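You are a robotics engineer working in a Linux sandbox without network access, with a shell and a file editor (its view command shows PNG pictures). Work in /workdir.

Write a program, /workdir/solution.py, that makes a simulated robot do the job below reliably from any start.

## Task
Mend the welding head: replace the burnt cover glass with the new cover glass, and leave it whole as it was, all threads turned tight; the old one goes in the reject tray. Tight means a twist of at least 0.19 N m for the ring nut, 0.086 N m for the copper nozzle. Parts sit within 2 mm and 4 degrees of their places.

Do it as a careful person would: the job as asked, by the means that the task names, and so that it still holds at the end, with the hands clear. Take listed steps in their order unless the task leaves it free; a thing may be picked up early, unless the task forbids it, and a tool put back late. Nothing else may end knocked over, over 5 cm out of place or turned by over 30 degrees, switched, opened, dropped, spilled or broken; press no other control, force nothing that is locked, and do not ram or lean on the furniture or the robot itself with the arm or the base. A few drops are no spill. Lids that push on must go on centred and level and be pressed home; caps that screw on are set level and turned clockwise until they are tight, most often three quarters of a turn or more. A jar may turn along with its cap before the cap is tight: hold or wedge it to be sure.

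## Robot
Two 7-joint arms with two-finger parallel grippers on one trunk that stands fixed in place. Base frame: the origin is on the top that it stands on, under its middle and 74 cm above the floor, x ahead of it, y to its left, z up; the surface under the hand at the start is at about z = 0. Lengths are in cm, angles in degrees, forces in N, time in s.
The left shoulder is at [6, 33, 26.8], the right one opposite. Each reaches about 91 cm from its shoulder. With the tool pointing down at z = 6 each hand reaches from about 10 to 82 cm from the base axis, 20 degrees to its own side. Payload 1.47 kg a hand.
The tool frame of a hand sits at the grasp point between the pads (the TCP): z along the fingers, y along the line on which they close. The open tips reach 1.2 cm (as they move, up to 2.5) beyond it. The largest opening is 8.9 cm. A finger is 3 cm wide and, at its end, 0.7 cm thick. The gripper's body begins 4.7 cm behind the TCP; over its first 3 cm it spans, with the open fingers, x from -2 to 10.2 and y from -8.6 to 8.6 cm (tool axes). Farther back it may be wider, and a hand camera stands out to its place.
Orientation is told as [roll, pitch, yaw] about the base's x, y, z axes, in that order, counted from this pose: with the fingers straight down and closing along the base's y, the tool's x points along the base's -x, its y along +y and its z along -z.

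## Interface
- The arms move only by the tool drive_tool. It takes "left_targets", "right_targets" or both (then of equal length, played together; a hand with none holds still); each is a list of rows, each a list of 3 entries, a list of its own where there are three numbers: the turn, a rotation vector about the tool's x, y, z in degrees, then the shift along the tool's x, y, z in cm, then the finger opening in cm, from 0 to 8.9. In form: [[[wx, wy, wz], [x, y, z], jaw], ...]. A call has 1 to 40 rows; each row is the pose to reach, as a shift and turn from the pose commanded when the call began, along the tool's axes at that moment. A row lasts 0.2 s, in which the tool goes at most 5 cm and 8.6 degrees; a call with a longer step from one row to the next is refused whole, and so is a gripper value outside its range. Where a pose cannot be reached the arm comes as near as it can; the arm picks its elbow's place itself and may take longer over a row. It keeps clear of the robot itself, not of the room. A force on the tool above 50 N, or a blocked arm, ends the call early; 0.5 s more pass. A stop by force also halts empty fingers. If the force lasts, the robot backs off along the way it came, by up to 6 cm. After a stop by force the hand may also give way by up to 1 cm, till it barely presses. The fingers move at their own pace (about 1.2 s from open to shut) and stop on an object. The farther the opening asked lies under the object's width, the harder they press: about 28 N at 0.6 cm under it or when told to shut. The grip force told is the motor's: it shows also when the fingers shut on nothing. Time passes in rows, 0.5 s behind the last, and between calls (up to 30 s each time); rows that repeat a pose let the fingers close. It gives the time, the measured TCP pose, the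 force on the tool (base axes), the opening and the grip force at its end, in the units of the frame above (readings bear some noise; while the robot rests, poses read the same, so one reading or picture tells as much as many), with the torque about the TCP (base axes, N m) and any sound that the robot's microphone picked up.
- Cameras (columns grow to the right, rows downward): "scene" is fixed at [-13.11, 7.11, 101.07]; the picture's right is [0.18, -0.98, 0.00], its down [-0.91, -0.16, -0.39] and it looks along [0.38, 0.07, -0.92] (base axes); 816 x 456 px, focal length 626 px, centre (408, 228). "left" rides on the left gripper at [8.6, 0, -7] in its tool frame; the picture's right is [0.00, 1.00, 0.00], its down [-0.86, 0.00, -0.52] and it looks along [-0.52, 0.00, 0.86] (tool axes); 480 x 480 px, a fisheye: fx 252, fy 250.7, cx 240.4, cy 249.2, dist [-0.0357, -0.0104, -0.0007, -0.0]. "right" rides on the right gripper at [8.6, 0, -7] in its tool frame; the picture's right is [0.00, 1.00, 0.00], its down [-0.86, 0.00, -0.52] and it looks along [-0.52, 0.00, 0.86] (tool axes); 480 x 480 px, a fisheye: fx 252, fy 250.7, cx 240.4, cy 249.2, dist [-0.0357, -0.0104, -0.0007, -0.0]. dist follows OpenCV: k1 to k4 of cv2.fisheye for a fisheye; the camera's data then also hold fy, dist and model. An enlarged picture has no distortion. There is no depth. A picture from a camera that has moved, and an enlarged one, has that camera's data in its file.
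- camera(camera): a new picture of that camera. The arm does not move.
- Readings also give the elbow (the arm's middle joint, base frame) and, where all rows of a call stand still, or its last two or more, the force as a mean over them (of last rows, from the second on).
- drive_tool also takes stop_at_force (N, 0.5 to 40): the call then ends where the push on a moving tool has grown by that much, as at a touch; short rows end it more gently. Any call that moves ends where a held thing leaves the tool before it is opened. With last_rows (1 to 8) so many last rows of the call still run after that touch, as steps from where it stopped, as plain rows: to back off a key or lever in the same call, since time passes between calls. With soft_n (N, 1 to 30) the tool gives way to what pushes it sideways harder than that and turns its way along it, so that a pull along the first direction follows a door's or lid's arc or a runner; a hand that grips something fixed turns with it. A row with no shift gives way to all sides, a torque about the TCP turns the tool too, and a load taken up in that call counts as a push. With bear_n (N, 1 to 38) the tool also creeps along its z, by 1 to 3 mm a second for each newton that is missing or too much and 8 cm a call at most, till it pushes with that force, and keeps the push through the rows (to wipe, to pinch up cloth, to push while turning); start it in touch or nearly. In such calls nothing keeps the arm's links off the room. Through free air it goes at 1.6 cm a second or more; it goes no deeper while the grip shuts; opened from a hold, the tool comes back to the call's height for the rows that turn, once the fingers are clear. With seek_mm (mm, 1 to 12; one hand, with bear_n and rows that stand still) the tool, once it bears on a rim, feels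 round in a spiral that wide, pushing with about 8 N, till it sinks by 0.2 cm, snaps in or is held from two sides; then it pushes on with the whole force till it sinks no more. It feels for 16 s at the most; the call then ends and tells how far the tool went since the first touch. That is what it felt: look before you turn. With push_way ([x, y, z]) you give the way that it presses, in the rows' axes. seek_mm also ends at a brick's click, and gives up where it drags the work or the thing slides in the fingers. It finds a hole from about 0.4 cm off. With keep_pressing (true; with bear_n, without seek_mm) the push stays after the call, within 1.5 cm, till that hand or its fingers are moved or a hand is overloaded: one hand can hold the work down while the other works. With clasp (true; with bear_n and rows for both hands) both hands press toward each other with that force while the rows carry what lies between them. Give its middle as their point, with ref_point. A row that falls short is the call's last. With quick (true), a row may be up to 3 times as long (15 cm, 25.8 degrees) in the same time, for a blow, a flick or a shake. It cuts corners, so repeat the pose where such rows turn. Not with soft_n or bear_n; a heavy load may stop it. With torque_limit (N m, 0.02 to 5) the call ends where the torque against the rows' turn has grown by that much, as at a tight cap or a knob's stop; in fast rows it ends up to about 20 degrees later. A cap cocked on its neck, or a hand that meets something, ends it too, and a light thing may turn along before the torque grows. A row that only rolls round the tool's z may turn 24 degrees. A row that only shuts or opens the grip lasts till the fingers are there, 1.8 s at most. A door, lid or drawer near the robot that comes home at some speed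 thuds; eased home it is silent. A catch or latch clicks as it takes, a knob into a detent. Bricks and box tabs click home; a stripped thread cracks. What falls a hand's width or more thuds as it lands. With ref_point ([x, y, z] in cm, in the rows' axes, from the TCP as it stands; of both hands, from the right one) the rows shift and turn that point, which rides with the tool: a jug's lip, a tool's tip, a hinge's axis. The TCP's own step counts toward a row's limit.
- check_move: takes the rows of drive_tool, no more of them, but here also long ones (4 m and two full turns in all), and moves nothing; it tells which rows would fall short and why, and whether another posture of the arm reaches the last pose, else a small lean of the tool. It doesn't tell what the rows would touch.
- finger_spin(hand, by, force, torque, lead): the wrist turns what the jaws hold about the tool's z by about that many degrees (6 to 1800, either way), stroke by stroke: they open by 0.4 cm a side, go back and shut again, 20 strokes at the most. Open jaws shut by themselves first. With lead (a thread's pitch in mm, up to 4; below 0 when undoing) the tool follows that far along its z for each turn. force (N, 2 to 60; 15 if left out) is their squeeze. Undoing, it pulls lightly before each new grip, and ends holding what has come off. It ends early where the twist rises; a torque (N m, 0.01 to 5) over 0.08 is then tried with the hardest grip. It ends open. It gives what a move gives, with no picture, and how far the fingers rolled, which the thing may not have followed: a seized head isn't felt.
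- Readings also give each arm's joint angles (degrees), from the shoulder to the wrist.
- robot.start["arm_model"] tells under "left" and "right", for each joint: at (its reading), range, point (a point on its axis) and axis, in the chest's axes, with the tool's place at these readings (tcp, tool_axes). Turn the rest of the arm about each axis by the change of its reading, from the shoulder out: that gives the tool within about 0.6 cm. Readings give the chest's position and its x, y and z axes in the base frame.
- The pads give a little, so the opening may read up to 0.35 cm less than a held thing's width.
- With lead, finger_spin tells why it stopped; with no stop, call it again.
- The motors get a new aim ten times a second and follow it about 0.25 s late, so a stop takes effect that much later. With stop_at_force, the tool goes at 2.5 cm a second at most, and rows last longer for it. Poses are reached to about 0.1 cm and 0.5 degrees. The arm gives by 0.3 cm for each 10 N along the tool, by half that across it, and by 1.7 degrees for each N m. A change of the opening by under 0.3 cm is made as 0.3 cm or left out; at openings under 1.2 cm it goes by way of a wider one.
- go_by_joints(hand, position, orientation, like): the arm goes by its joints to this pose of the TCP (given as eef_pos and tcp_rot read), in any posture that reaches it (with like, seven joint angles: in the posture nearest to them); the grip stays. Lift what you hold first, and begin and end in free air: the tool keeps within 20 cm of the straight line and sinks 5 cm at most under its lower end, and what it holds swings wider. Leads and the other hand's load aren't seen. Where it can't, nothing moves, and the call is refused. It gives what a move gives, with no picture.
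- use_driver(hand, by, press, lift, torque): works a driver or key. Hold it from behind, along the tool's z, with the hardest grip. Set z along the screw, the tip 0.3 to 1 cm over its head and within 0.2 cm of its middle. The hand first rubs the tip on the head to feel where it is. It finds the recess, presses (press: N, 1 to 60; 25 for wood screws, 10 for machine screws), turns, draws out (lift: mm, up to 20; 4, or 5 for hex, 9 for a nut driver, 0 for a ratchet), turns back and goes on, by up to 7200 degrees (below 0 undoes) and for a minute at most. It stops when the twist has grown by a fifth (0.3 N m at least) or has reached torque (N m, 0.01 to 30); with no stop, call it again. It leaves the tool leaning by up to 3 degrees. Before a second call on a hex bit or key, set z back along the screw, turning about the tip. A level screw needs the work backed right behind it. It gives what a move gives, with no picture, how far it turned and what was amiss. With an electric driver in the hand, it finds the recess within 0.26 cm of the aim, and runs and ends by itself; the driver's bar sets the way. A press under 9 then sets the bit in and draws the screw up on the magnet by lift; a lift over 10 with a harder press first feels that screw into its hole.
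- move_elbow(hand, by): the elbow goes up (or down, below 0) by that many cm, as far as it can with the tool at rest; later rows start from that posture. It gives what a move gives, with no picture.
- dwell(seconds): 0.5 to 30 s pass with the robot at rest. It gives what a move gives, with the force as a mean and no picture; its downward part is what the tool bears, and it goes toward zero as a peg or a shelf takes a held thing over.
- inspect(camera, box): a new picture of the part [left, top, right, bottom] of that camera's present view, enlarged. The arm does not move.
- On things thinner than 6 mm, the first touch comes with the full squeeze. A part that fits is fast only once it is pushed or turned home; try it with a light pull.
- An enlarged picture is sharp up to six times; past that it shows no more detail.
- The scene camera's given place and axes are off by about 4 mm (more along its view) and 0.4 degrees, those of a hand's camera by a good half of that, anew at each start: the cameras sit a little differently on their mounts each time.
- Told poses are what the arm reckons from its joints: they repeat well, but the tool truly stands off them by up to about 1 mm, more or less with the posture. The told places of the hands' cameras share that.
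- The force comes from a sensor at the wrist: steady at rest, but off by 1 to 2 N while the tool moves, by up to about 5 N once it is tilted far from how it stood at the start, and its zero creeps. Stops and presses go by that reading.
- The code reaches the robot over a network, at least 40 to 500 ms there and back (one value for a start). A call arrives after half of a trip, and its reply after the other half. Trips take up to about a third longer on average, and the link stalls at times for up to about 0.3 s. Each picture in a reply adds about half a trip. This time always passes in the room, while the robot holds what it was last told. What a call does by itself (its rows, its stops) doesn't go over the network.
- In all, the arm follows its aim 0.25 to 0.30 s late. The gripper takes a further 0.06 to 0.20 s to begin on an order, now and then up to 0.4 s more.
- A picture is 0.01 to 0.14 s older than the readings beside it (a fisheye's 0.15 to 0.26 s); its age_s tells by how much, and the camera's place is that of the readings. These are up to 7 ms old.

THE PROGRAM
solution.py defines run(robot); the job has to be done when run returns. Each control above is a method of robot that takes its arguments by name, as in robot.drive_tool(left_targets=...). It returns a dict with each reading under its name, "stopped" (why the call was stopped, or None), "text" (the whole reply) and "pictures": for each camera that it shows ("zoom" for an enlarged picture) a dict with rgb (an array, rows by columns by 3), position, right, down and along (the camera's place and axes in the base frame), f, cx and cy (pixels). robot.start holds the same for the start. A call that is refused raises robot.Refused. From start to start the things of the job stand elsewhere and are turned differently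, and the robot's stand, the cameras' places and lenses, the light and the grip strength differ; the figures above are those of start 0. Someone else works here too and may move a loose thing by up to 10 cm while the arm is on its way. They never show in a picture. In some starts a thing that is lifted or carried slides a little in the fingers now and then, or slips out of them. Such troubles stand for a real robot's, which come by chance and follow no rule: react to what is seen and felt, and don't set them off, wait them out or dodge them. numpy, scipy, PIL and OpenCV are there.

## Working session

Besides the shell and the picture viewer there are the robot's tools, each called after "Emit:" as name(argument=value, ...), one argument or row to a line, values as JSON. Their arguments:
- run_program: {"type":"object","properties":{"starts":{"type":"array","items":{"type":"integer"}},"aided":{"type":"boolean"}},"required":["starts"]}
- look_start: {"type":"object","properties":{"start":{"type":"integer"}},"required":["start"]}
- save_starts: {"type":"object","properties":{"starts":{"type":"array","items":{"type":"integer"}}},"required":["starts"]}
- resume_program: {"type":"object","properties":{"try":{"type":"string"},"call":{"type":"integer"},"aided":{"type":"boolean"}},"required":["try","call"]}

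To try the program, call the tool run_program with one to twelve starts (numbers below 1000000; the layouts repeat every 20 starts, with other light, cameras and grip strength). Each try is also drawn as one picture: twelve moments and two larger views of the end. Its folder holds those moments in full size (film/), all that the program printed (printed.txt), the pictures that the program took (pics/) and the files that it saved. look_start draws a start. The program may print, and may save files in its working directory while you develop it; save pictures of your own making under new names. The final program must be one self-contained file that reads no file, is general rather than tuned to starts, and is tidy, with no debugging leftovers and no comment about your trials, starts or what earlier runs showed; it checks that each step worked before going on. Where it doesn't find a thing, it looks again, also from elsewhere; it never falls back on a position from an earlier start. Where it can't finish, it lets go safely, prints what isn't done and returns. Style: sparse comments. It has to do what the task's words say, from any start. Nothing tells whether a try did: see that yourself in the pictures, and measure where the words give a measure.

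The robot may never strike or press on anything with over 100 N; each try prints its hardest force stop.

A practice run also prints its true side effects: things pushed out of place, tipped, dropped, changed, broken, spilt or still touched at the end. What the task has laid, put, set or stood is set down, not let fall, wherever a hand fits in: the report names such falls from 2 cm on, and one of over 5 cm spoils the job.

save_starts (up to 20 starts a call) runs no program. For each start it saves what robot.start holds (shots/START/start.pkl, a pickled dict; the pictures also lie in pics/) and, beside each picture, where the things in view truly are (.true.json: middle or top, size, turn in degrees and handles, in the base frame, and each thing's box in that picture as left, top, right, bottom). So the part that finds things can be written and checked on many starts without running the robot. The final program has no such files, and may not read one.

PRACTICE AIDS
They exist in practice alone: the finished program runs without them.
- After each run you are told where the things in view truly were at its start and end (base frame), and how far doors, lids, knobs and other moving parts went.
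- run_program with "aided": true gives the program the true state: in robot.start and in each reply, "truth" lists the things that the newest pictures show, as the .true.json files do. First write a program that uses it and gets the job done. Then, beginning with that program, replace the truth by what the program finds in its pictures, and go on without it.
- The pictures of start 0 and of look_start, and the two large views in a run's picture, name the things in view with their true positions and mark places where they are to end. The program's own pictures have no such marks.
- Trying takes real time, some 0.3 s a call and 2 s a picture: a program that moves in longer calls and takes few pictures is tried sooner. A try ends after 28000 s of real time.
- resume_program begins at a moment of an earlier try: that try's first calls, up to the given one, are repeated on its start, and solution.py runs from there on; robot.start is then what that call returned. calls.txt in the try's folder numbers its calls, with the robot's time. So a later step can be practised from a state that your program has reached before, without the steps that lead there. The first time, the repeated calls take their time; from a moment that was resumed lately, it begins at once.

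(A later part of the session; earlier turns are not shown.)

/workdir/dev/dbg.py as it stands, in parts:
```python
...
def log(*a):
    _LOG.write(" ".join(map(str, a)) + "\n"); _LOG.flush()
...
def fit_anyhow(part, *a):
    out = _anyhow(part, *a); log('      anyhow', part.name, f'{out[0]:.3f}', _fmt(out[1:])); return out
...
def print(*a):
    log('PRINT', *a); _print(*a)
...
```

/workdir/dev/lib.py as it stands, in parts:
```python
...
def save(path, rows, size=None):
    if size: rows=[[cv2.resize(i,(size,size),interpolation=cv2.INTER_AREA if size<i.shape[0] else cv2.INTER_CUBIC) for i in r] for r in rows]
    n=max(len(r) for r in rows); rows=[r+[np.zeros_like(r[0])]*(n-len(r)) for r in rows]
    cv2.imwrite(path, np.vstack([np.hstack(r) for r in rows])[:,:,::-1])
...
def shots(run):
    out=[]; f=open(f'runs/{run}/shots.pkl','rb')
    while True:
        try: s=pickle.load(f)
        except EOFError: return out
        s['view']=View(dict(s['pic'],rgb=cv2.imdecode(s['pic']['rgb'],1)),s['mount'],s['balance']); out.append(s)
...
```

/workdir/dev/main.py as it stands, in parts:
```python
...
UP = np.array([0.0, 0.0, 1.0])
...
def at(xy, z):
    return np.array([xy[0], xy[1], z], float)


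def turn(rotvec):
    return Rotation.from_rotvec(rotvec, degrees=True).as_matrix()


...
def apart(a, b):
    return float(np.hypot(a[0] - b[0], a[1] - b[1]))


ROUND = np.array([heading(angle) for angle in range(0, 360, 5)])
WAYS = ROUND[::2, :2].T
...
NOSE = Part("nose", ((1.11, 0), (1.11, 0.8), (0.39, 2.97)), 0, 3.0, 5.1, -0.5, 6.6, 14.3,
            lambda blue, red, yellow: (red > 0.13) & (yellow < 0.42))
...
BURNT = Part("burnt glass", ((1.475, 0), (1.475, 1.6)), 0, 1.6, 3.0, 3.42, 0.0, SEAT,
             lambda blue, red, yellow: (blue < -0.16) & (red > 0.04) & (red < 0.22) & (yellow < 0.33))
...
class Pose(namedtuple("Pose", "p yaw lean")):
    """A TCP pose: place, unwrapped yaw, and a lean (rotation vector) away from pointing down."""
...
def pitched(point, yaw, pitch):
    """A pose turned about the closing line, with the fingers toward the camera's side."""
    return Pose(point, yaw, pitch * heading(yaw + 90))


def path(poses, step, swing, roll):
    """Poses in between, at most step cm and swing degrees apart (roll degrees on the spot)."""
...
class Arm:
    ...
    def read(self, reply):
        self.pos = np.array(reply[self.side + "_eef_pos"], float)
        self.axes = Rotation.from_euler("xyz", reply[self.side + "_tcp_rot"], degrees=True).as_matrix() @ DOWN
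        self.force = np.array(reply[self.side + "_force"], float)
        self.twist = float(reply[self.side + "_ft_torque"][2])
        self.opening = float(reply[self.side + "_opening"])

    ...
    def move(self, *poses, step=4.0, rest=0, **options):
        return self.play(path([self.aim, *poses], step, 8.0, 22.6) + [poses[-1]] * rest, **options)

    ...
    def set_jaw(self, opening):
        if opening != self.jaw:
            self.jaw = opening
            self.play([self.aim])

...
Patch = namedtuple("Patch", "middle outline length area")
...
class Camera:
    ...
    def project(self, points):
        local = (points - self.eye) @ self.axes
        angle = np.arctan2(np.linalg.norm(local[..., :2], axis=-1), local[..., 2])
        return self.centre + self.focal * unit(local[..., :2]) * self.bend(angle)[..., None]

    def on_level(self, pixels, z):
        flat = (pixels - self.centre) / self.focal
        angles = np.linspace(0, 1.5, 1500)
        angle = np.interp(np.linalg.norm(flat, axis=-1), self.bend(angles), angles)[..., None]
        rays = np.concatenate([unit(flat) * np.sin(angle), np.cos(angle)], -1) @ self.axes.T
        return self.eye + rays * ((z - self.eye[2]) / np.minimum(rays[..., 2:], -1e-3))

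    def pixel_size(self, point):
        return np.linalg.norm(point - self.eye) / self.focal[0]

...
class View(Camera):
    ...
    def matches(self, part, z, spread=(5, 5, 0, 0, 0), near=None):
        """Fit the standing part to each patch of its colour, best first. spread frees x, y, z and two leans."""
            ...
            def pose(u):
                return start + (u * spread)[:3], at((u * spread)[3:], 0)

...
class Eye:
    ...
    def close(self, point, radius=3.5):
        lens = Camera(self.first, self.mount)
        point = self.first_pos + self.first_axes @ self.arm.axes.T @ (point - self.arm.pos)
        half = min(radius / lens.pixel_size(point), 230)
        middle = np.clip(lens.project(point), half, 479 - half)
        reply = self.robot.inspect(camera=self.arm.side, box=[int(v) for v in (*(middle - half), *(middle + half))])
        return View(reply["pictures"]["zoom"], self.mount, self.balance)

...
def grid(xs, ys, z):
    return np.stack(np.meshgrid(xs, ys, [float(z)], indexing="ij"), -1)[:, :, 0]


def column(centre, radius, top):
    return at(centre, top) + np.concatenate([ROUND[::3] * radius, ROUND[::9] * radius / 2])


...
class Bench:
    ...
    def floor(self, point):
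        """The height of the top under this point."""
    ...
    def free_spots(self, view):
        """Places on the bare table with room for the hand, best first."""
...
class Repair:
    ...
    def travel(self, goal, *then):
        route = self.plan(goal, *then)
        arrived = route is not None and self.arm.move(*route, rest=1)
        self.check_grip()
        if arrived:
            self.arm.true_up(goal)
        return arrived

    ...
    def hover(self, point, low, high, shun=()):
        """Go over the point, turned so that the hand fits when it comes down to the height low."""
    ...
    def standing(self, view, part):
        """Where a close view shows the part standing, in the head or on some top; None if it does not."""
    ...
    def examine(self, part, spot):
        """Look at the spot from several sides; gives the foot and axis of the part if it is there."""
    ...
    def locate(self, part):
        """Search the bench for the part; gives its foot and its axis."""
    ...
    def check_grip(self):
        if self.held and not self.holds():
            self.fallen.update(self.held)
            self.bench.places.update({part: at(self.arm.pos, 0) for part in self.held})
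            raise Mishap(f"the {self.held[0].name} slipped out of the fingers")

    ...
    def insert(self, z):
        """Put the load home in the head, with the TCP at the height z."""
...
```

View /workdir/runs/025_start57/film.png

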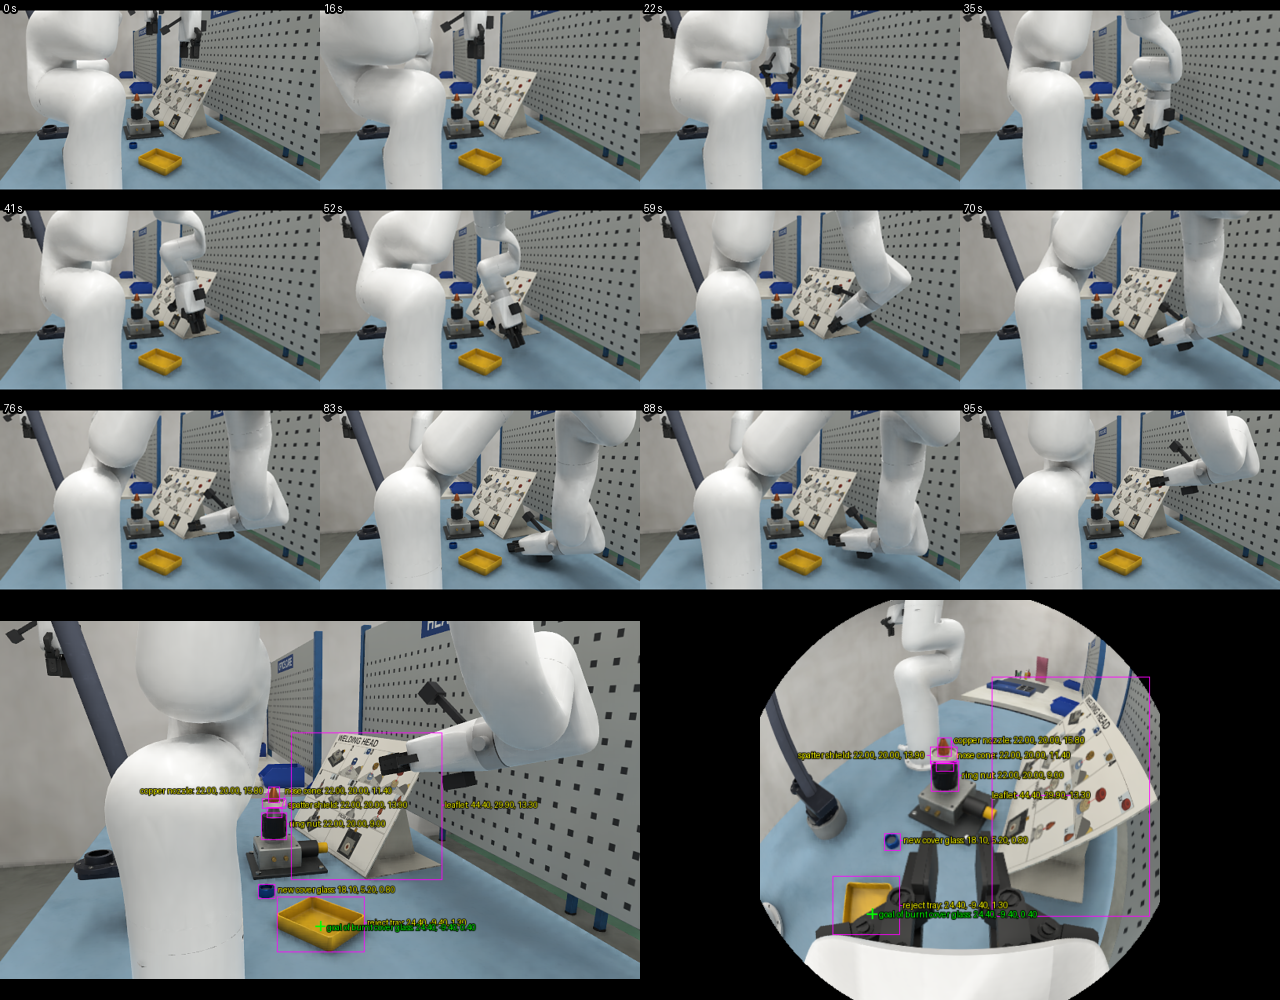

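```bash
cd /workdir && cat > dev/t14.py <<'E'
exec(open('/workdir/dev/lib.py').read())
ims=[]
for n in range(20):
    s=pickle.load(open(f'shots/{n}/start.pkl','rb')); p=s['pictures']['scene']
    v=View(p,np.zeros(6),np.ones(3,np.float32))
    G=grid(np.arange(-20,90,.5),np.arange(-70,80,.5),0)
    px=v.project(G); im=cv2.remap(p['rgb'],px[...,0].astype(np.float32),px[...,1].astype(np.float32),cv2.INTER_LINEAR)
    for x in (0,50): im[int((x+20)*2),:]=(255,0,0)
    for y in (-40,0): im[:,int((y+70)*2)]=(255,0,0)
    ims.append(im[::-1,::-1].copy())
save('dev/o.png',[ims[i:i+5] for i in range(0,20,5)])
E
python3 dev/t14.py
```

```text
(no output)
```

View /workdir/dev/o.png

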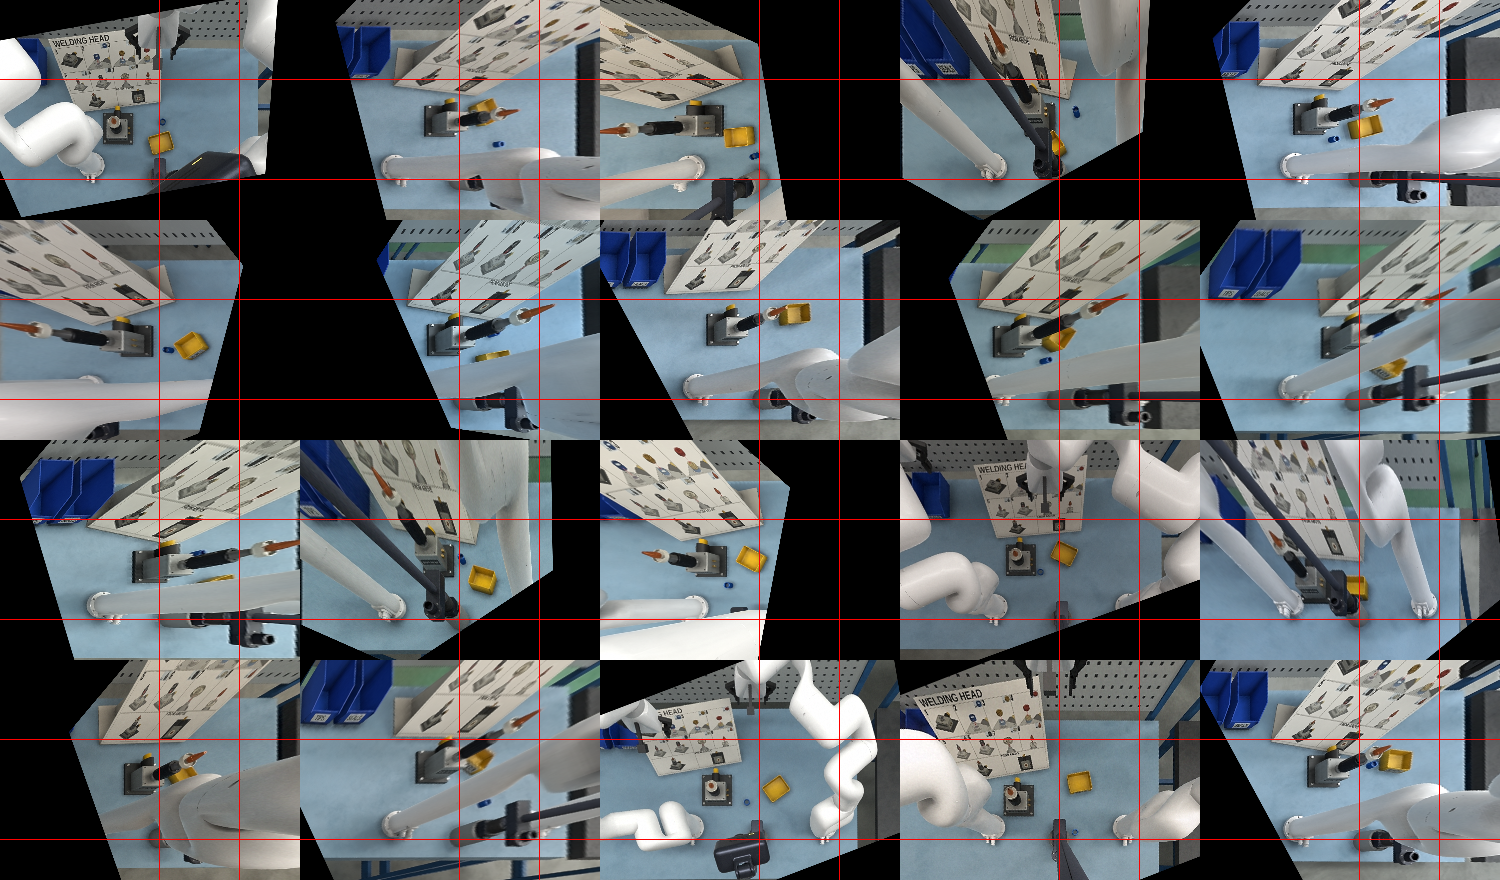

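```bash
cd /workdir && cat > dev/ed.py <<'E'
class Ed:
    def __init__(s,path='/workdir/dev/main.py'): s.path=path; s.s=open(path).read()
    def rep(s,a,b,n=1):
        assert s.s.count(a)==n,(s.s.count(a),a)
        s.s=s.s.replace(a,b)
    def between(s,a,b,new):
        i=s.s.index(a); j=s.s.index(b,i); s.s=s.s[:i]+new+s.s[j:]
    def save(s): open(s.path,'w').write(s.s); compile(s.s,s.path,'exec')
E
python3 - <<'E'
import sys; sys.path.insert(0,'/workdir/dev')
from ed import Ed
e=Ed()
e.between('        points = np.concatenate(list(self.things.values()))','        x, y, z = ((points','''        tops = np.concatenate(list(self.things.values()))
        levels = (0, 3, 7, 12, 18) if np.linalg.norm(pose.lean) > 12 else (18,)
        points = np.concatenate([np.minimum(tops, (np.inf, np.inf, pose.p[2] + level)) for level in levels])
''')
e.rep('(0, 3.8, 6.5, 4.7), (-6.3','(0, 3.8, 6.5, 4.7), (4, 3, 2.5, 11), (-6.3')
e.rep('bottom - z], axis=0)','bottom - z, z - 34], axis=0)')
e.rep('''            column(nozzle, 2.1, 10.4)])
''','''            column(nozzle, 2.1, 10.4)])
        self.things["wall"] = grid([nozzle[0] + 38], np.arange(-60, 60, 3), 100).reshape(-1, 3)
''')
e.save()
E
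cat > dev/x3.py <<'E'

# practice only: let parts fall on purpose
DROPS = {DROPSPEC}
_lift = Repair.lift
_COUNT = {}
def _droplift(self, pile, z):
    _lift(self, pile, z)
    if self.fallen: return
    key = pile[0].name; _COUNT[key] = _COUNT.get(key, 0) + 1
    if _COUNT[key] not in DROPS.get(key, ()): return
    rng = np.random.default_rng(int(abs(self.eye.first['rgb'][::7, ::7].astype(int).sum())) + len(key) + _COUNT[key])
    arm = self.arm
    if apart(arm.pos, self.bench.head) < 3:
        spot = self.bench.free_spots(self.overview)[0]
        t = rng.uniform(0.6, 1.0); self.travel(Pose(at(t * spot + (1 - t) * self.bench.head, 20 if pile[0] is NOSE else 16), arm.aim.yaw))
    back = arm.aim
    pitch = rng.uniform(-30, 65); log('DROP', key, pitch, arm.pos)
    arm.move(pitched(arm.aim.p, arm.aim.yaw, pitch)); jaw = arm.jaw
    arm.set_jaw(jaw + 2.0); arm.move(back); arm.set_jaw(jaw)
    self.check_grip()
Repair.lift = _droplift
E
cat > dev/mk.sh <<'E'
#!/bin/sh
# mk.sh [dropspec]
cd /workdir
if [ -n "$1" ]; then (cat dev/main.py dev/dbg.py; sed "s/DROPSPEC/$1/" dev/x3.py) > solution.py; else cat dev/main.py dev/dbg.py > solution.py; fi
python3 -m py_compile solution.py && rm -rf __pycache__
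E
chmod +x dev/mk.sh; dev/mk.sh "'gas ring': (1,), 'new glass': (1,), 'burnt glass': (1,)"
```

```text
(no output)
```

Emit:
run_program(
  starts=[57,59,42],
  aided=true,
)

```text
start 57: the program ran to its end; ended at 207 s after 173 calls; force stops 0; side effects: head seal on the floor; picture: runs/026_start57/film.png
truly, at the start (base frame, cm): new cover glass middle [18.1, 5.2, 0.8], turned -49.0 degrees; nose cone middle [22.0, 20.0, 11.4], turned -90.0 degrees; spatter shield middle [22.0, 20.0, 13.9], turned -90.0 degrees; ring nut middle [22.0, 20.0, 9.0], turned -90.0 degrees; copper nozzle middle [22.0, 20.0, 15.8], turned -90.0 degrees; reject tray top [24.4, -9.4, 0.4], turned 125.0 degrees; leaflet middle [44.4, 29.9, 13.3], turned -81.0 degrees; reject tray middle [24.4, -9.4, 1.3], turned 125.0 degrees
truly, at the end (base frame, cm): new cover glass middle [18.1, 5.2, 0.8], turned -49.0 degrees; gas ring middle [31.9, -11.1, 0.8], turned -35.0 degrees; nose cone middle [31.0, 0.0, 3.8], turned -90.0 degrees; spatter shield middle [31.0, 0.0, 6.3], turned -90.0 degrees; ring nut middle [31.0, 0.0, 2.3], turned -123.0 degrees; copper nozzle middle [31.0, 0.0, 8.1], turned -90.0 degrees; burnt cover glass middle [22.0, 20.0, 7.7], turned -90.0 degrees; reject tray top [23.6, -9.6, 0.4], turned 123.0 degrees; reject tray middle [23.6, -9.6, 1.3], turned 123.0 degrees; leaflet middle [44.4, 29.9, 13.3], turned -81.0 degrees
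Trying again: the gas ring slipped out of the fingers
Stopped: the seal ring is not to be found. Not done: take the rings out; put the burnt glass in the tray; fit the new glass; put the rings back; screw the nose on tight
t 207.4 calls 173

start 59: the program ran to its end; ended at 604 s after 363 calls; force stops 0; side effects: none; picture: runs/026_start59/film.png
truly, at the start (base frame, cm): new cover glass middle [37.2, -2.9, 0.8], turned -74.0 degrees; nose cone middle [32.0, 20.0, 11.4], turned -90.0 degrees; spatter shield middle [32.0, 20.0, 13.9], turned -90.0 degrees; ring nut middle [32.0, 20.0, 9.0], turned -90.0 degrees; copper nozzle middle [32.0, 20.0, 15.8], turned -90.0 degrees; reject tray top [38.6, -13.3, 0.4], turned -97.0 degrees; leaflet middle [54.8, 23.2, 13.3], turned -100.0 degrees; reject tray middle [38.6, -13.3, 1.3], turned -97.0 degrees
truly, at the end (base frame, cm): new cover glass middle [37.2, -2.9, 0.8], turned -74.0 degrees; gas ring middle [21.0, 18.1, 0.8], turned -93.0 degrees; seal ring middle [21.0, 18.1, 1.8], turned -92.0 degrees; nose cone middle [27.0, 6.0, 3.8], turned -90.0 degrees; spatter shield middle [27.0, 6.0, 6.3], turned -90.0 degrees; ring nut middle [27.1, 6.0, 2.3], turned -124.0 degrees; copper nozzle middle [27.0, 6.0, 8.1], turned -90.0 degrees; burnt cover glass middle [17.0, -14.1, 0.8], turned 106.0 degrees; reject tray top [38.6, -13.3, 0.4], turned -97.0 degrees; reject tray middle [38.6, -13.3, 1.3], turned -97.0 degrees
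Trying again: the gas ring slipped out of the fingers
Trying again: the burnt glass slipped out of the fingers
Trying again: the burnt glass is not between the fingers
Trying again: the burnt glass is not between the fingers
Trying again: the burnt glass is not between the fingers
Stopped: the burnt glass cannot be stood up. Not done: put the burnt glass in the tray; fit the new glass; put the rings back; screw the nose on tight
t 603.3 calls 363

start 42: the program ran to its end; ended at 414 s after 288 calls; force stops 0; side effects: none; picture: runs/026_start42/film.png
truly, at the start (base frame, cm): new cover glass middle [12.1, 0.9, 0.8], turned 85.0 degrees; nose cone middle [27.0, 25.0, 11.4], turned -90.0 degrees; spatter shield middle [27.0, 25.0, 13.9], turned -90.0 degrees; ring nut middle [27.0, 25.0, 9.0], turned -90.0 degrees; copper nozzle middle [27.0, 25.0, 15.8], turned -90.0 degrees; reject tray top [21.6, 7.5, 0.4], turned -84.0 degrees; leaflet middle [51.1, 30.2, 13.3], turned -71.0 degrees; reject tray middle [21.6, 7.5, 1.3], turned -84.0 degrees; bench bin middle [58.0, 67.0, 4.3], turned -90.0 degrees
truly, at the end (base frame, cm): new cover glass middle [12.1, 0.9, 0.8], turned 85.0 degrees; gas ring middle [17.0, 18.0, 0.8], turned -90.0 degrees; seal ring middle [17.0, 18.0, 1.8], turned -90.0 degrees; nose cone middle [33.0, 12.1, 3.8], turned -90.0 degrees; spatter shield middle [33.0, 12.1, 6.3], turned -90.0 degrees; ring nut middle [33.0, 12.0, 2.3], turned -124.0 degrees; copper nozzle middle [33.0, 12.1, 8.1], turned -90.0 degrees; burnt cover glass middle [37.6, -1.6, 1.5], turned 120.0 degrees; reject tray top [21.6, 7.5, 0.4], turned -84.0 degrees; reject tray middle [21.6, 7.5, 1.3], turned -84.0 degrees; leaflet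 middle [51.1, 30.2, 13.3], turned -71.0 degrees
Trying again: the gas ring slipped out of the fingers
Trying again: the burnt glass slipped out of the fingers
Trying again: the burnt glass is not between the fingers
Trying again: the burnt glass is not between the fingers
Trying again: the burnt glass is not between the fingers
Trying again: the burnt glass is not between the fingers
Trying again: the burnt glass is not between the fingers
Trying again: the burnt glass is not between the fingers
Stopped: the burnt glass cannot be stood up. Not done: put the burnt glass in the tray; fit the new glass; put the rings back; screw the nose on tight
t 413.6 calls 288
```

```bash
cd /workdir && cat > dev/M.sh <<'E'
#!/bin/sh
# condensed recovery log
sed -n '/DROP\|slipped/,$p' /workdir/runs/$1/log.txt | grep "DROP\|PRINT\|anyhow\|\* gas\|\* seal\|\* burnt\|\* new\|\* ring nut\|> examine\|take_fallen\|< touch\|stopped\|< locate" | grep -v "by as much as was asked" | sed 's/^ *//' | cut -c1-${2:-130}
E
chmod +x dev/M.sh; dev/M.sh 026_start57 | head -40; echo; dev/M.sh 026_start42 | head -30; echo;  dev/M.sh 026_start59 | head -70
```

```text
DROP gas ring 22.610403342152033 [32.4  -3.64 16.04]
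* gas ring [31.5, -3.6, 13.8] tilt 23 yaw -90.0
* seal ring [31.9, -3.6, 14.7] tilt 23 yaw -90.0
* gas ring [31.3, -10.0, 1.1] tilt 23 yaw -23.0
* seal ring [21.1, -40.6, 1.9] tilt 88 yaw 44.0
* gas ring [31.9, -11.1, 0.8] tilt 0 yaw -35.0
* seal ring [-38.7, -53.0, -71.6] tilt 82 yaw -1.0
* seal ring [-61.5, -96.9, -72.5] tilt 90 yaw -103.0
PRINT Trying again: the gas ring slipped out of the fingers
* seal ring [-70.9, -134.7, -72.5] tilt 90 yaw -104.0
* seal ring [-77.5, -160.6, -72.5] tilt 90 yaw 76.0
* seal ring [-78.0, -162.4, -72.5] tilt 90 yaw -104.0
> examine (seal ring, [33.7   0.97  1.5 ])
* seal ring [-79.1, -167.0, -72.5] tilt 90 yaw 76.0
* seal ring [-90.9, -212.2, -72.5] tilt 90 yaw 75.0
> examine (seal ring, [33.05 -3.13  1.1 ])
anyhow seal ring 0.145 ([31.07 -0.65  6.42], [ 0.78  0.56 -0.26])
anyhow seal ring 0.299 ([31.42 -0.23  7.01], [-0.51  0.83  0.22])
anyhow seal ring 0.248 ([31.47 -0.23  6.98], [-0.43  0.88  0.21])
> examine (seal ring, [30.98  0.63  1.5 ])
anyhow seal ring 0.551 ([30.92 -0.12  5.74], [ 0.51 -0.84  0.21])
> examine (seal ring, [35.71  1.54  1.1 ])
anyhow seal ring 0.125 ([31.79 -0.41  5.7 ], [ 0.27  0.91 -0.31])
PRINT Stopped: the seal ring is not to be found. Not done: take the rings out; put the burnt glass in the tray; fit the new glass;
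PRINT t 207.4 calls 173

DROP gas ring 31.934605601921483 [18.31 18.89 15.96]
* gas ring [17.0, 19.0, 14.0] tilt 32 yaw -90.0
* seal ring [17.5, 19.0, 14.8] tilt 32 yaw -90.0
* gas ring [16.1, 18.9, 0.8] tilt 0 yaw -90.0
* seal ring [16.1, 18.9, 1.8] tilt 0 yaw -90.0
PRINT Trying again: the gas ring slipped out of the fingers
> examine (seal ring, [16.36 18.86  1.1 ])
anyhow seal ring 0.046 ([16.15 18.9   1.54], [0.03 0.05 1.  ])
< locate  = ([16.15 18.9   1.54], [0.03 0.05 1.  ])
* gas ring [16.1, 18.9, 6.5] tilt 0 yaw -90.0
* seal ring [16.1, 18.9, 7.5] tilt 0 yaw -90.0
* gas ring [17.1, 18.0, 10.7] tilt 0 yaw -90.0
* seal ring [17.0, 18.0, 11.6] tilt 0 yaw -90.0
* gas ring [17.1, 18.0, 10.6] tilt 0 yaw -90.0
* seal ring [17.0, 18.0, 11.5] tilt 0 yaw -90.0
* gas ring [17.1, 18.1, 2.0] tilt 0 yaw -90.0
* seal ring [17.1, 18.1, 3.0] tilt 0 yaw -90.0
* gas ring [17.1, 18.1, 0.8] tilt 0 yaw -90.0
* seal ring [17.0, 18.1, 1.8] tilt 0 yaw -90.0
< touch_down  = 0.00
* gas ring [17.0, 18.0, 0.8] tilt 0 yaw -90.0
* seal ring [17.0, 18.0, 1.8] tilt 0 yaw -90.0
* burnt cover glass [27.0, 25.0, 12.4] tilt 0 yaw -90.0
* burnt cover glass [30.2, 3.1, 13.4] tilt 0 yaw -90.0
DROP burnt glass -2.326400824235531 [30.27  3.11 15.95]
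* burnt cover glass [30.3, 3.2, 13.4] tilt 3 yaw -90.0
* burnt cover glass [30.3, 4.8, 1.5] tilt 90 yaw -179.0
PRINT Trying again: the burnt glass slipped out of the fingers
> examine (burnt glass, [30.24  4.8   1.5 ])
anyhow burnt glass 0.042 ([30.99  4.91 -0.19], [-0.07  0.98  0.2 ])

DROP gas ring 42.23869616356467 [21.15 18.02 15.98]
* gas ring [19.5, 18.0, 14.3] tilt 42 yaw -90.0
* seal ring [20.2, 18.0, 15.0] tilt 42 yaw -90.0
* gas ring [18.7, 17.9, 0.8] tilt 0 yaw -93.0
* seal ring [18.6, 17.9, 1.8] tilt 0 yaw -92.0
PRINT Trying again: the gas ring slipped out of the fingers
> examine (seal ring, [18.84 17.88  1.1 ])
anyhow seal ring 0.019 ([18.66 17.91  1.48], [0.03 0.02 1.  ])
< locate  = ([18.66 17.91  1.48], [0.03 0.02 1.  ])
* gas ring [18.7, 18.0, 6.6] tilt 0 yaw -93.0
* seal ring [18.6, 18.0, 7.5] tilt 0 yaw -92.0
* gas ring [21.0, 18.0, 10.7] tilt 0 yaw -93.0
* seal ring [21.0, 18.0, 11.6] tilt 0 yaw -92.0
* gas ring [21.0, 18.0, 10.6] tilt 0 yaw -93.0
* gas ring [21.1, 18.0, 2.2] tilt 0 yaw -93.0
* seal ring [21.0, 18.0, 3.1] tilt 0 yaw -92.0
* gas ring [21.0, 18.1, 0.8] tilt 0 yaw -93.0
* seal ring [21.0, 18.1, 1.8] tilt 0 yaw -92.0
< touch_down  = -0.04
* burnt cover glass [32.0, 20.0, 12.4] tilt 1 yaw -91.0
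* burnt cover glass [23.6, -6.0, 13.4] tilt 1 yaw -91.0
DROP burnt glass 18.600680033372463 [23.6 -6.  16. ]
* burnt cover glass [22.9, -6.0, 13.5] tilt 18 yaw -91.0
* burnt cover glass [23.1, -8.6, 0.8] tilt 180 yaw 76.0
PRINT Trying again: the burnt glass slipped out of the fingers
> examine (burnt glass, [22.96 -8.6   1.5 ])
anyhow burnt glass 0.223 ([23.08 -8.54  1.41], [ 0.38 -0.26 -0.89])
anyhow burnt glass 0.211 ([22.4  -8.62  0.93], [0.99 0.01 0.17])
anyhow burnt glass 0.213 ([23.3  -8.46  1.51], [-0.24 -0.4  -0.89])
anyhow burnt glass 0.052 ([24.03 -8.86 -0.14], [ 0.48  0.33 -0.81])
anyhow burnt glass 0.211 ([23.71 -8.95 -0.  ], [-0.4   0.25  0.88])
anyhow burnt glass 0.212 ([22.57 -9.16  1.19], [ 0.73  0.67 -0.16])
< locate  = ([24.03 -8.86 -0.14], [ 0.48  0.33 -0.81])
> take_fallen (burnt glass, [24.8  -8.33 -1.43], [-0.48 -0.33  0.81])
* burnt cover glass [23.2, -8.7, 0.8] tilt 180 yaw 76.0
* burnt cover glass [23.6, -9.1, 0.8] tilt 180 yaw 79.0
* burnt cover glass [23.5, -9.2, 7.8] tilt 180 yaw 79.0
* burnt cover glass [23.5, -9.2, 7.7] tilt 180 yaw 79.0
< take_fallen  = (0, 35.87)
* burnt cover glass [22.5, -17.1, 12.1] tilt 180 yaw -16.0
* burnt cover glass [22.1, -16.3, 13.0] tilt 144 yaw -10.0
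* burnt cover glass [22.0, -16.3, 4.3] tilt 144 yaw -10.0
* burnt cover glass [22.1, -16.3, 2.0] tilt 144 yaw -10.0
< touch_down  = -1.09
* burnt cover glass [21.2, -15.5, 0.8] tilt 180 yaw 7.0
> examine (burnt glass, [ 21.13 -15.48   1.1 ])
anyhow burnt glass 0.228 ([ 21.75 -15.89   1.69], [-0.51  0.4  -0.76])
anyhow burnt glass 0.219 ([ 20.6  -16.05   1.21], [ 0.7   0.7  -0.14])
anyhow burnt glass 0.219 ([ 21.15 -15.33   1.44], [ 0.02 -0.47 -0.88])
anyhow burnt glass 0.058 ([ 22.08 -15.72  -0.16], [ 0.49  0.35 -0.8 ])
anyhow burnt glass 0.221 ([ 21.76 -15.9    1.65], [-0.51  0.39 -0.76])
anyhow burnt glass 0.208 ([ 21.97 -15.41   1.24], [-0.97 -0.12 -0.2 ])
< locate  = ([ 22.08 -15.72  -0.16], [ 0.49  0.35 -0.8 ])
> take_fallen (burnt glass, [ 22.86 -15.16  -1.44], [-0.49 -0.35  0.8 ])
PRINT Trying again: the burnt glass is not between the fingers
> examine (burnt glass, [ 21.21 -15.52   1.1 ])
anyhow burnt glass 0.227 ([ 20.92 -15.27   0.46], [ 0.52 -0.39  0.76])
anyhow burnt glass 0.216 ([ 20.42 -15.62   0.94], [0.97 0.15 0.18])
anyhow burnt glass 0.221 ([ 21.15 -15.36   1.44], [ 0.04 -0.47 -0.88])
anyhow burnt glass 0.060 ([ 22.07 -15.23  -0.15], [ 0.48 -0.35 -0.8 ])
anyhow burnt glass 0.231 ([ 21.75 -15.89   1.69], [-0.51  0.4  -0.76])
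anyhow burnt glass 0.212 ([ 20.42 -15.59   0.92], [0.97 0.12 0.2 ])
< locate  = ([ 22.07 -15.23  -0.15], [ 0.48 -0.35 -0.8 ])
> take_fallen (burnt glass, [ 22.84 -15.78  -1.44], [-0.48  0.35  0.8 ])
* burnt cover glass [21.3, -15.4, 0.8] tilt 180 yaw 7.0
* burnt cover glass [21.6, -14.9, 0.8] tilt 180 yaw 10.0
* burnt cover glass [21.6, -14.9, 7.8] tilt 180 yaw 10.0
* burnt cover glass [20.9, -14.4, 8.0] tilt 158 yaw 12.0
< take_fallen  = (0, 14.48)
* burnt cover glass [29.0, -23.1, 12.0] tilt 158 yaw -43.0
```

```bash
cd /workdir && cat > dev/t15.py <<'E'
exec(open('/workdir/dev/lib.py').read())
rows=[[],[],[]]
for run,pick in (('026_start59',(0,1,2)),('026_start42',(0,1,2))):
    S=[s for s in shots(run) if s['kind']=='close' and len(s['args'])>1 and apart(s['args'][0],s['truth']['burnt cover glass'][0])<2]
    for i in pick:
        v=S[i]['view']; rows[0].append(v.picture['rgb'])
        m=BURNT.colour(*v.tints); rows[1].append(np.dstack([m*255]*3).astype(np.uint8))
        rows[2].append(np.clip(128+np.dstack([-v.tints[0],v.tints[1],v.tints[2]])*400,0,255).astype(np.uint8))
save('dev/o.png',rows,300)
E
python3 dev/t15.py
```

```text
(no output)
```

View /workdir/dev/o.png

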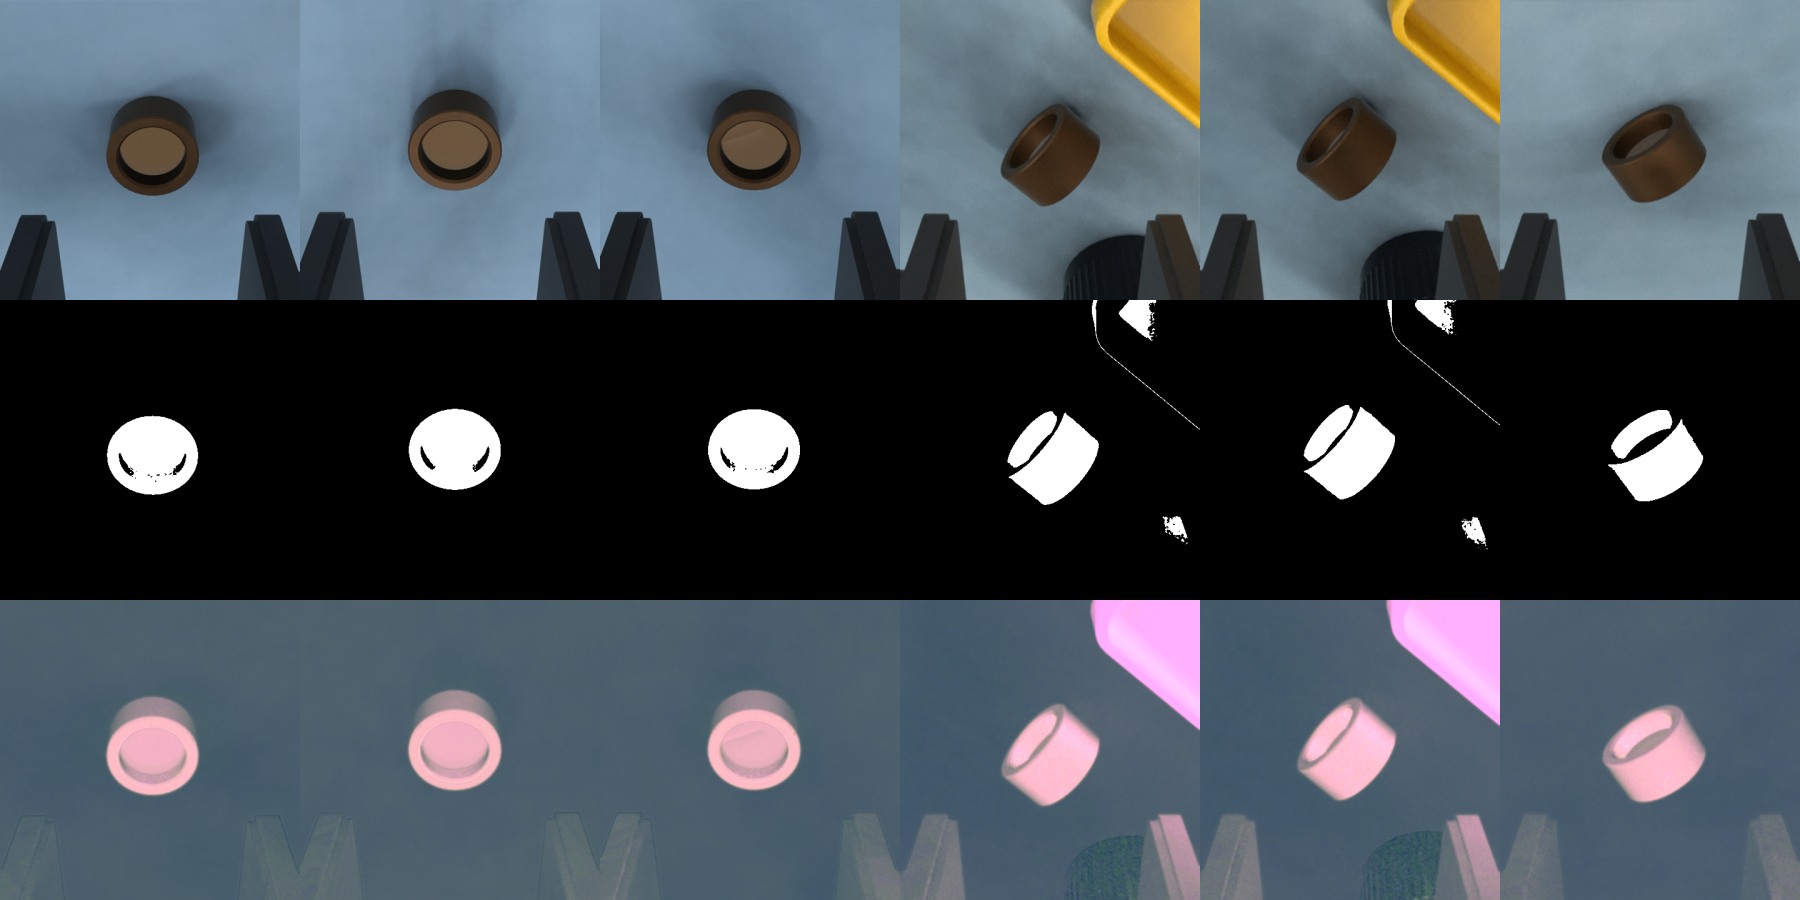

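```bash
cd /workdir && cat > dev/t16.py <<'E'
exec(open('/workdir/dev/lib.py').read())
for run in ('026_start59','026_start42'):
    S=[s for s in shots(run) if s['kind']=='close' and len(s['args'])>1 and apart(s['args'][0],s['truth']['burnt cover glass'][0])<2]
    for s in S[:2]:
        v=s['view']; c=np.array(s['truth']['burnt cover glass'][0]); px=v.project(c).astype(int)
        x=px[0]; print(run,v.rgb.shape,px)
        n=v.rgb.shape[0]
        for y in range(px[1]-int(n*.2),px[1]-int(n*.08),int(n*.012)):
            print('  ',y,v.rgb[y,x].round(),[round(float(t[y,x]),3) for t in v.tints])
E
python3 dev/t16.py
```

```text
026_start59 (480, 480, 3) [244 232]
   136 [106. 126. 140.] [0.133, -0.081, -0.052]
   141 [ 98. 117. 130.] [0.135, -0.084, -0.051]
   146 [ 88. 104. 117.] [0.137, -0.082, -0.056]
   151 [74. 88. 98.] [0.133, -0.081, -0.053]
   156 [36. 35. 32.] [-0.05, 0.019, 0.031]
   161 [37. 35. 32.] [-0.067, 0.024, 0.043]
   166 [37. 35. 32.] [-0.067, 0.026, 0.041]
   171 [37. 35. 31.] [-0.069, 0.016, 0.054]
   176 [38. 36. 32.] [-0.068, 0.021, 0.047]
   181 [38. 35. 31.] [-0.083, 0.034, 0.049]
   186 [48. 38. 29.] [-0.213, 0.098, 0.117]
   191 [68. 50. 33.] [-0.313, 0.146, 0.175]
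026_start59 (480, 480, 3) [244 224]
   128 [ 78.  94. 105.] [0.139, -0.084, -0.056]
   133 [ 76.  91. 103.] [0.14, -0.083, -0.057]
   138 [73. 87. 98.] [0.136, -0.082, -0.055]
   143 [47. 52. 56.] [0.075, -0.043, -0.032]
   148 [35. 32. 29.] [-0.089, 0.04, 0.05]
   153 [35. 32. 28.] [-0.088, 0.034, 0.054]
   158 [35. 32. 28.] [-0.098, 0.041, 0.057]
   163 [34. 31. 27.] [-0.105, 0.047, 0.058]
   168 [36. 32. 28.] [-0.105, 0.046, 0.059]
   173 [35. 31. 26.] [-0.129, 0.059, 0.071]
   178 [67. 48. 32.] [-0.322, 0.153, 0.178]
   183 [94. 68. 47.] [-0.31, 0.151, 0.166]
026_start42 (480, 480, 3) [239 248]
   152 [ 82.  98. 110.] [0.139, -0.086, -0.054]
   157 [ 78.  94. 104.] [0.134, -0.089, -0.046]
   162 [74. 89. 99.] [0.139, -0.088, -0.052]
   167 [67. 80. 89.] [0.13, -0.08, -0.05]
   172 [46. 46. 44.] [-0.023, 0.005, 0.018]
   177 [50. 44. 37.] [-0.136, 0.056, 0.081]
   182 [47. 38. 27.] [-0.246, 0.097, 0.153]
   187 [32. 22. 12.] [-0.367, 0.15, 0.23]
   192 [34. 24. 12.] [-0.385, 0.157, 0.243]
   197 [39. 27. 15.] [-0.367, 0.162, 0.218]
   202 [41. 28. 16.] [-0.374, 0.176, 0.212]
   207 [45. 30. 18.] [-0.374, 0.171, 0.217]
026_start42 (480, 480, 3) [231 238]
   142 [ 79.  96. 105.] [0.134, -0.089, -0.046]
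   147 [ 75.  91. 100.] [0.135, -0.088, -0.047]
   152 [71. 85. 94.] [0.134, -0.088, -0.047]
   157 [66. 79. 88.] [0.134, -0.083, -0.051]
   162 [49. 52. 53.] [0.035, -0.029, -0.006]
   167 [46. 42. 36.] [-0.105, 0.046, 0.059]
   172 [48. 37. 26.] [-0.264, 0.118, 0.151]
   177 [30. 20. 11.] [-0.373, 0.17, 0.217]
   182 [32. 21. 11.] [-0.399, 0.188, 0.228]
   187 [35. 24. 13.] [-0.376, 0.167, 0.223]
   192 [40. 27. 16.] [-0.371, 0.171, 0.213]
   197 [43. 29. 17.] [-0.363, 0.172, 0.204]
```

```bash
cd /workdir && python3 - <<'E'
import sys; sys.path.insert(0,'/workdir/dev')
from ed import Ed
e=Ed()
e.between('    def patches(self, part, z):','    def matches(self','''    def patches(self, part, z, gain=None):
        """The patches of the part's colour and of about its size, taken to be at the height z.

        A gain above 1 takes in paler shades as well.
        """
        for most in [gain] if gain else [1] if self.dist is None else [1, 1.3, 1.7]:
            mask = np.any([part.colour(*(g * tint for tint in self.tints)) for g in {1, most ** 0.5, most}], 0).astype(np.uint8)
            if self.dist is None:
                mask = cv2.morphologyEx(mask, cv2.MORPH_OPEN, np.ones((5, 5), np.uint8))
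            for border in cv2.findContours(mask, cv2.RETR_EXTERNAL, cv2.CHAIN_APPROX_NONE)[0]:
                if len(border) > 16:
                    pixels = border[:, 0].astype(float)
                    middle = self.on_level((pixels.min(0) + pixels.max(0)) / 2, z)
                    size = self.pixel_size(middle)
                    length = np.ptp(pixels @ WAYS, axis=0).max() * size
                    if 1.4 < length < 7:
                        yield Patch(middle, (pixels @ WAYS).max(0) + 0.5, length, cv2.contourArea(border) * size ** 2)

    def patch_at(self, part, spot, gain):
        solid = [patch for patch in self.patches(part, spot[2], gain) if patch.area > 1.5]
        return min(solid, key=lambda patch: apart(patch.middle, spot), default=None)

''')
e.between('def fit_anyhow','class Eye:','''def fit_anyhow(part, views, spot, floor):
    """Fit a part that may lie any way up to its outlines in several views; gives misfit, foot and axis."""
    fits = [(np.inf, np.inf, spot, UP)]
    for gain in (1, 2, 4) if part is BURNT else (1, 1.4):
        patches = [view.patch_at(part, spot, gain) for view in views]
        for lean in [(0, 0, 0), (180, 0, 0), *(90 * ROUND[::9])] if all(patches) else []:
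            shape, axis = part.points(0, lean, whole=True), turn(lean) @ UP

            def gaps(u):
                points = u[:3] + shape @ turn(30 * u[3:]).T
                above = points[:, 2].min() - floor
                return np.concatenate([view.gaps(points, patch.outline) for view, patch in zip(views, patches)]
                                      + [0.02 * u[3:], [min(above, 0.1 * above * (part is not NOSE))] * 6])

            start = np.r_[patches[-1].middle - axis * part.height / 2, 0, 0, 0]
            fit = least_squares(gaps, start, loss="soft_l1", f_scale=0.05, max_nfev=20)
            fits.append((fit.cost, np.percentile(abs(fit.fun), 85), fit.x[:3], turn(30 * fit.x[3:]) @ axis))
    return min(fits, key=lambda fit: fit[0])[1:]


''')
e.between('    def examine(self','    def locate(self','''    def examine(self, part, spot):
        """Look at the spot from several sides; gives the foot and axis of the part if it is there."""
        views, feet, yaws = [], [], []
        while len(yaws) < (5 if views else 2):
            self.hover(spot, spot[2] + 3, spot[2] + 7.5, yaws)
            yaws.append(self.arm.aim.yaw)
            view = self.eye.close(spot, 4.5)
            foot, patch = self.standing(view, part), view.patch_at(part, spot, 1)
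            if foot is not None:
                if any(np.linalg.norm(foot - other) < 0.18 for other in feet + [at(self.bench.head, part.home)]):
                    return foot, UP
                feet.append(foot)
            if patch:
                spot = patch.middle
                for other in views:
                    misfit, foot, axis = fit_anyhow(part, [other, view], spot, self.bench.floor(spot))
                    if misfit < 0.08:
                        return foot, axis
                views.append(view)

''')
e.rep('''        self.head = self.tray = None
''','''        self.head = self.tray = self.tray_axes = None
''')
e.rep('''        self.tray = at(points.reshape(-1, 3)[index], TRAY_FLOOR)
''','''        self.tray, self.tray_axes = at(points.reshape(-1, 3)[index], TRAY_FLOOR), turn(UP * angle)
''')
e.rep('''@ turn(-UP * angle) + at(self.tray, 0)''','''@ self.tray_axes.T + at(self.tray, 0)''')
e.rep('''        return TRAY_FLOOR if self.tray is not None and apart(point, self.tray) < 4.5 else TABLE
''','''        in_tray = self.tray is not None and (abs((point - self.tray) @ self.tray_axes)[:2] < (5.6, 4.6)).all()
        return TRAY_FLOOR if in_tray else TABLE
''')
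e.save()
E
cat > dev/t17.py <<'E'
exec(open('/workdir/dev/lib.py').read())
for run in ('026_start59','026_start42'):
    S=[s for s in shots(run) if s['kind']=='close' and len(s['args'])>1 and apart(s['args'][0],s['truth']['burnt cover glass'][0])<2]
    for a,b in list(zip(S,S[1:]))[:5]:
        if a['truth']['burnt cover glass']!=b['truth']['burnt cover glass']: continue
        t=time.time(); m,f,ax=fit_anyhow(BURNT,[a['view'],b['view']],b['args'][0],0)
        print(run,b['truth']['burnt cover glass'],round(m,3),(f+ax*.8).round(2),ax.round(2),round(time.time()-t,1))
E
python3 dev/t17.py; grep -n "slipped" -B12 runs/024_start53/log.txt | cut -c1-170 | head -30
```

```text
026_start59 ([23.1, -8.6, 0.8], 180, 76.0) 0.089 [23.17 -8.61  0.78] [-0.  0.  1.] 0.6
026_start59 ([23.1, -8.6, 0.8], 180, 76.0) 0.091 [23.16 -8.6   0.78] [-0. -0. -1.] 0.6
026_start59 ([23.1, -8.6, 0.8], 180, 76.0) 0.09 [23.17 -8.6   0.79] [-0.  0.  1.] 0.6
026_start59 ([21.2, -15.5, 0.8], 180, 7.0) 0.126 [ 21.19 -15.46   0.81] [ 0.03 -0.01 -1.  ] 0.6
026_start42 ([30.3, 4.8, 1.5], 90, -179.0) 0.067 [30.3   4.83  1.45] [-0.04  1.    0.03] 0.6
026_start42 ([37.6, -1.6, 1.5], 90, 120.0) 0.085 [37.63 -1.63  1.45] [ 0.87  0.49 -0.  ] 0.6
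026_start42 ([37.6, -1.6, 1.5], 90, 120.0) 0.082 [37.64 -1.64  1.45] [-0.87 -0.49  0.  ] 0.6
026_start42 ([37.6, -1.6, 1.5], 90, 120.0) 0.052 [37.66 -1.64  1.46] [-0.85 -0.52 -0.04] 0.6
246-> hover ([ 27.   -13.98   1.6 ], 3.20, 9.00)
247-    [140] t=173.9 n=12 p=[26.97, -14.0, 8.95] rpy=[-0.3, 0.0, 0.1] F=[0.1, -0.1, 0.0] T=0.01 o=4.15 g=0.2 
248-    [141] inspect 
249-      sightings seal ring (Match([ 26.98 -13.94   1.6 ], lean [0. 0.], misfit 0.017), Match([ 27.48 -13.94   0.6 ], lean [0. 0.], misfit 0.145))
250-< close_in  = [ 26.98 -13.94   1.6 ]
251-> pick ((gas ring, seal ring), [ 26.98 -13.94   0.6 ])
252-    [142] t=175.3 n=2 p=[26.98, -13.95, 6.67] rpy=[-0.2, 0.0, 0.1] F=[0.1, 0.2, 0.2] T=0.02 o=4.15 g=0.1 
253-    [143] t=177.4 n=7 p=[26.95, -13.97, 3.14] rpy=[-0.3, 0.0, 0.1] F=[0.0, 0.0, -0.2] T=0.02 o=4.15 g=0.1 
254-    [144] t=179.1 n=1 p=[26.95, -13.95, 3.25] rpy=[-0.2, 0.0, 0.1] F=[-0.2, 0.0, 0.1] T=0.02 o=3.01 g=16.6 
255-    [145] t=180.6 n=4 p=[26.99, -13.96, 9.02] rpy=[-0.1, -0.2, 0.1] F=[0.1, 0.0, -0.2] T=0.01 o=2.01 g=0.1 stopped in row 4 (right hand): the held thing left the tool
256-        * gas ring [26.9, -13.9, 0.8] tilt 0 yaw -98.0
257-        * seal ring [27.4, -19.2, 0.8] tilt 180 yaw 95.0
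258:PRINT Trying again: the gas ring slipped out of the fingers
```

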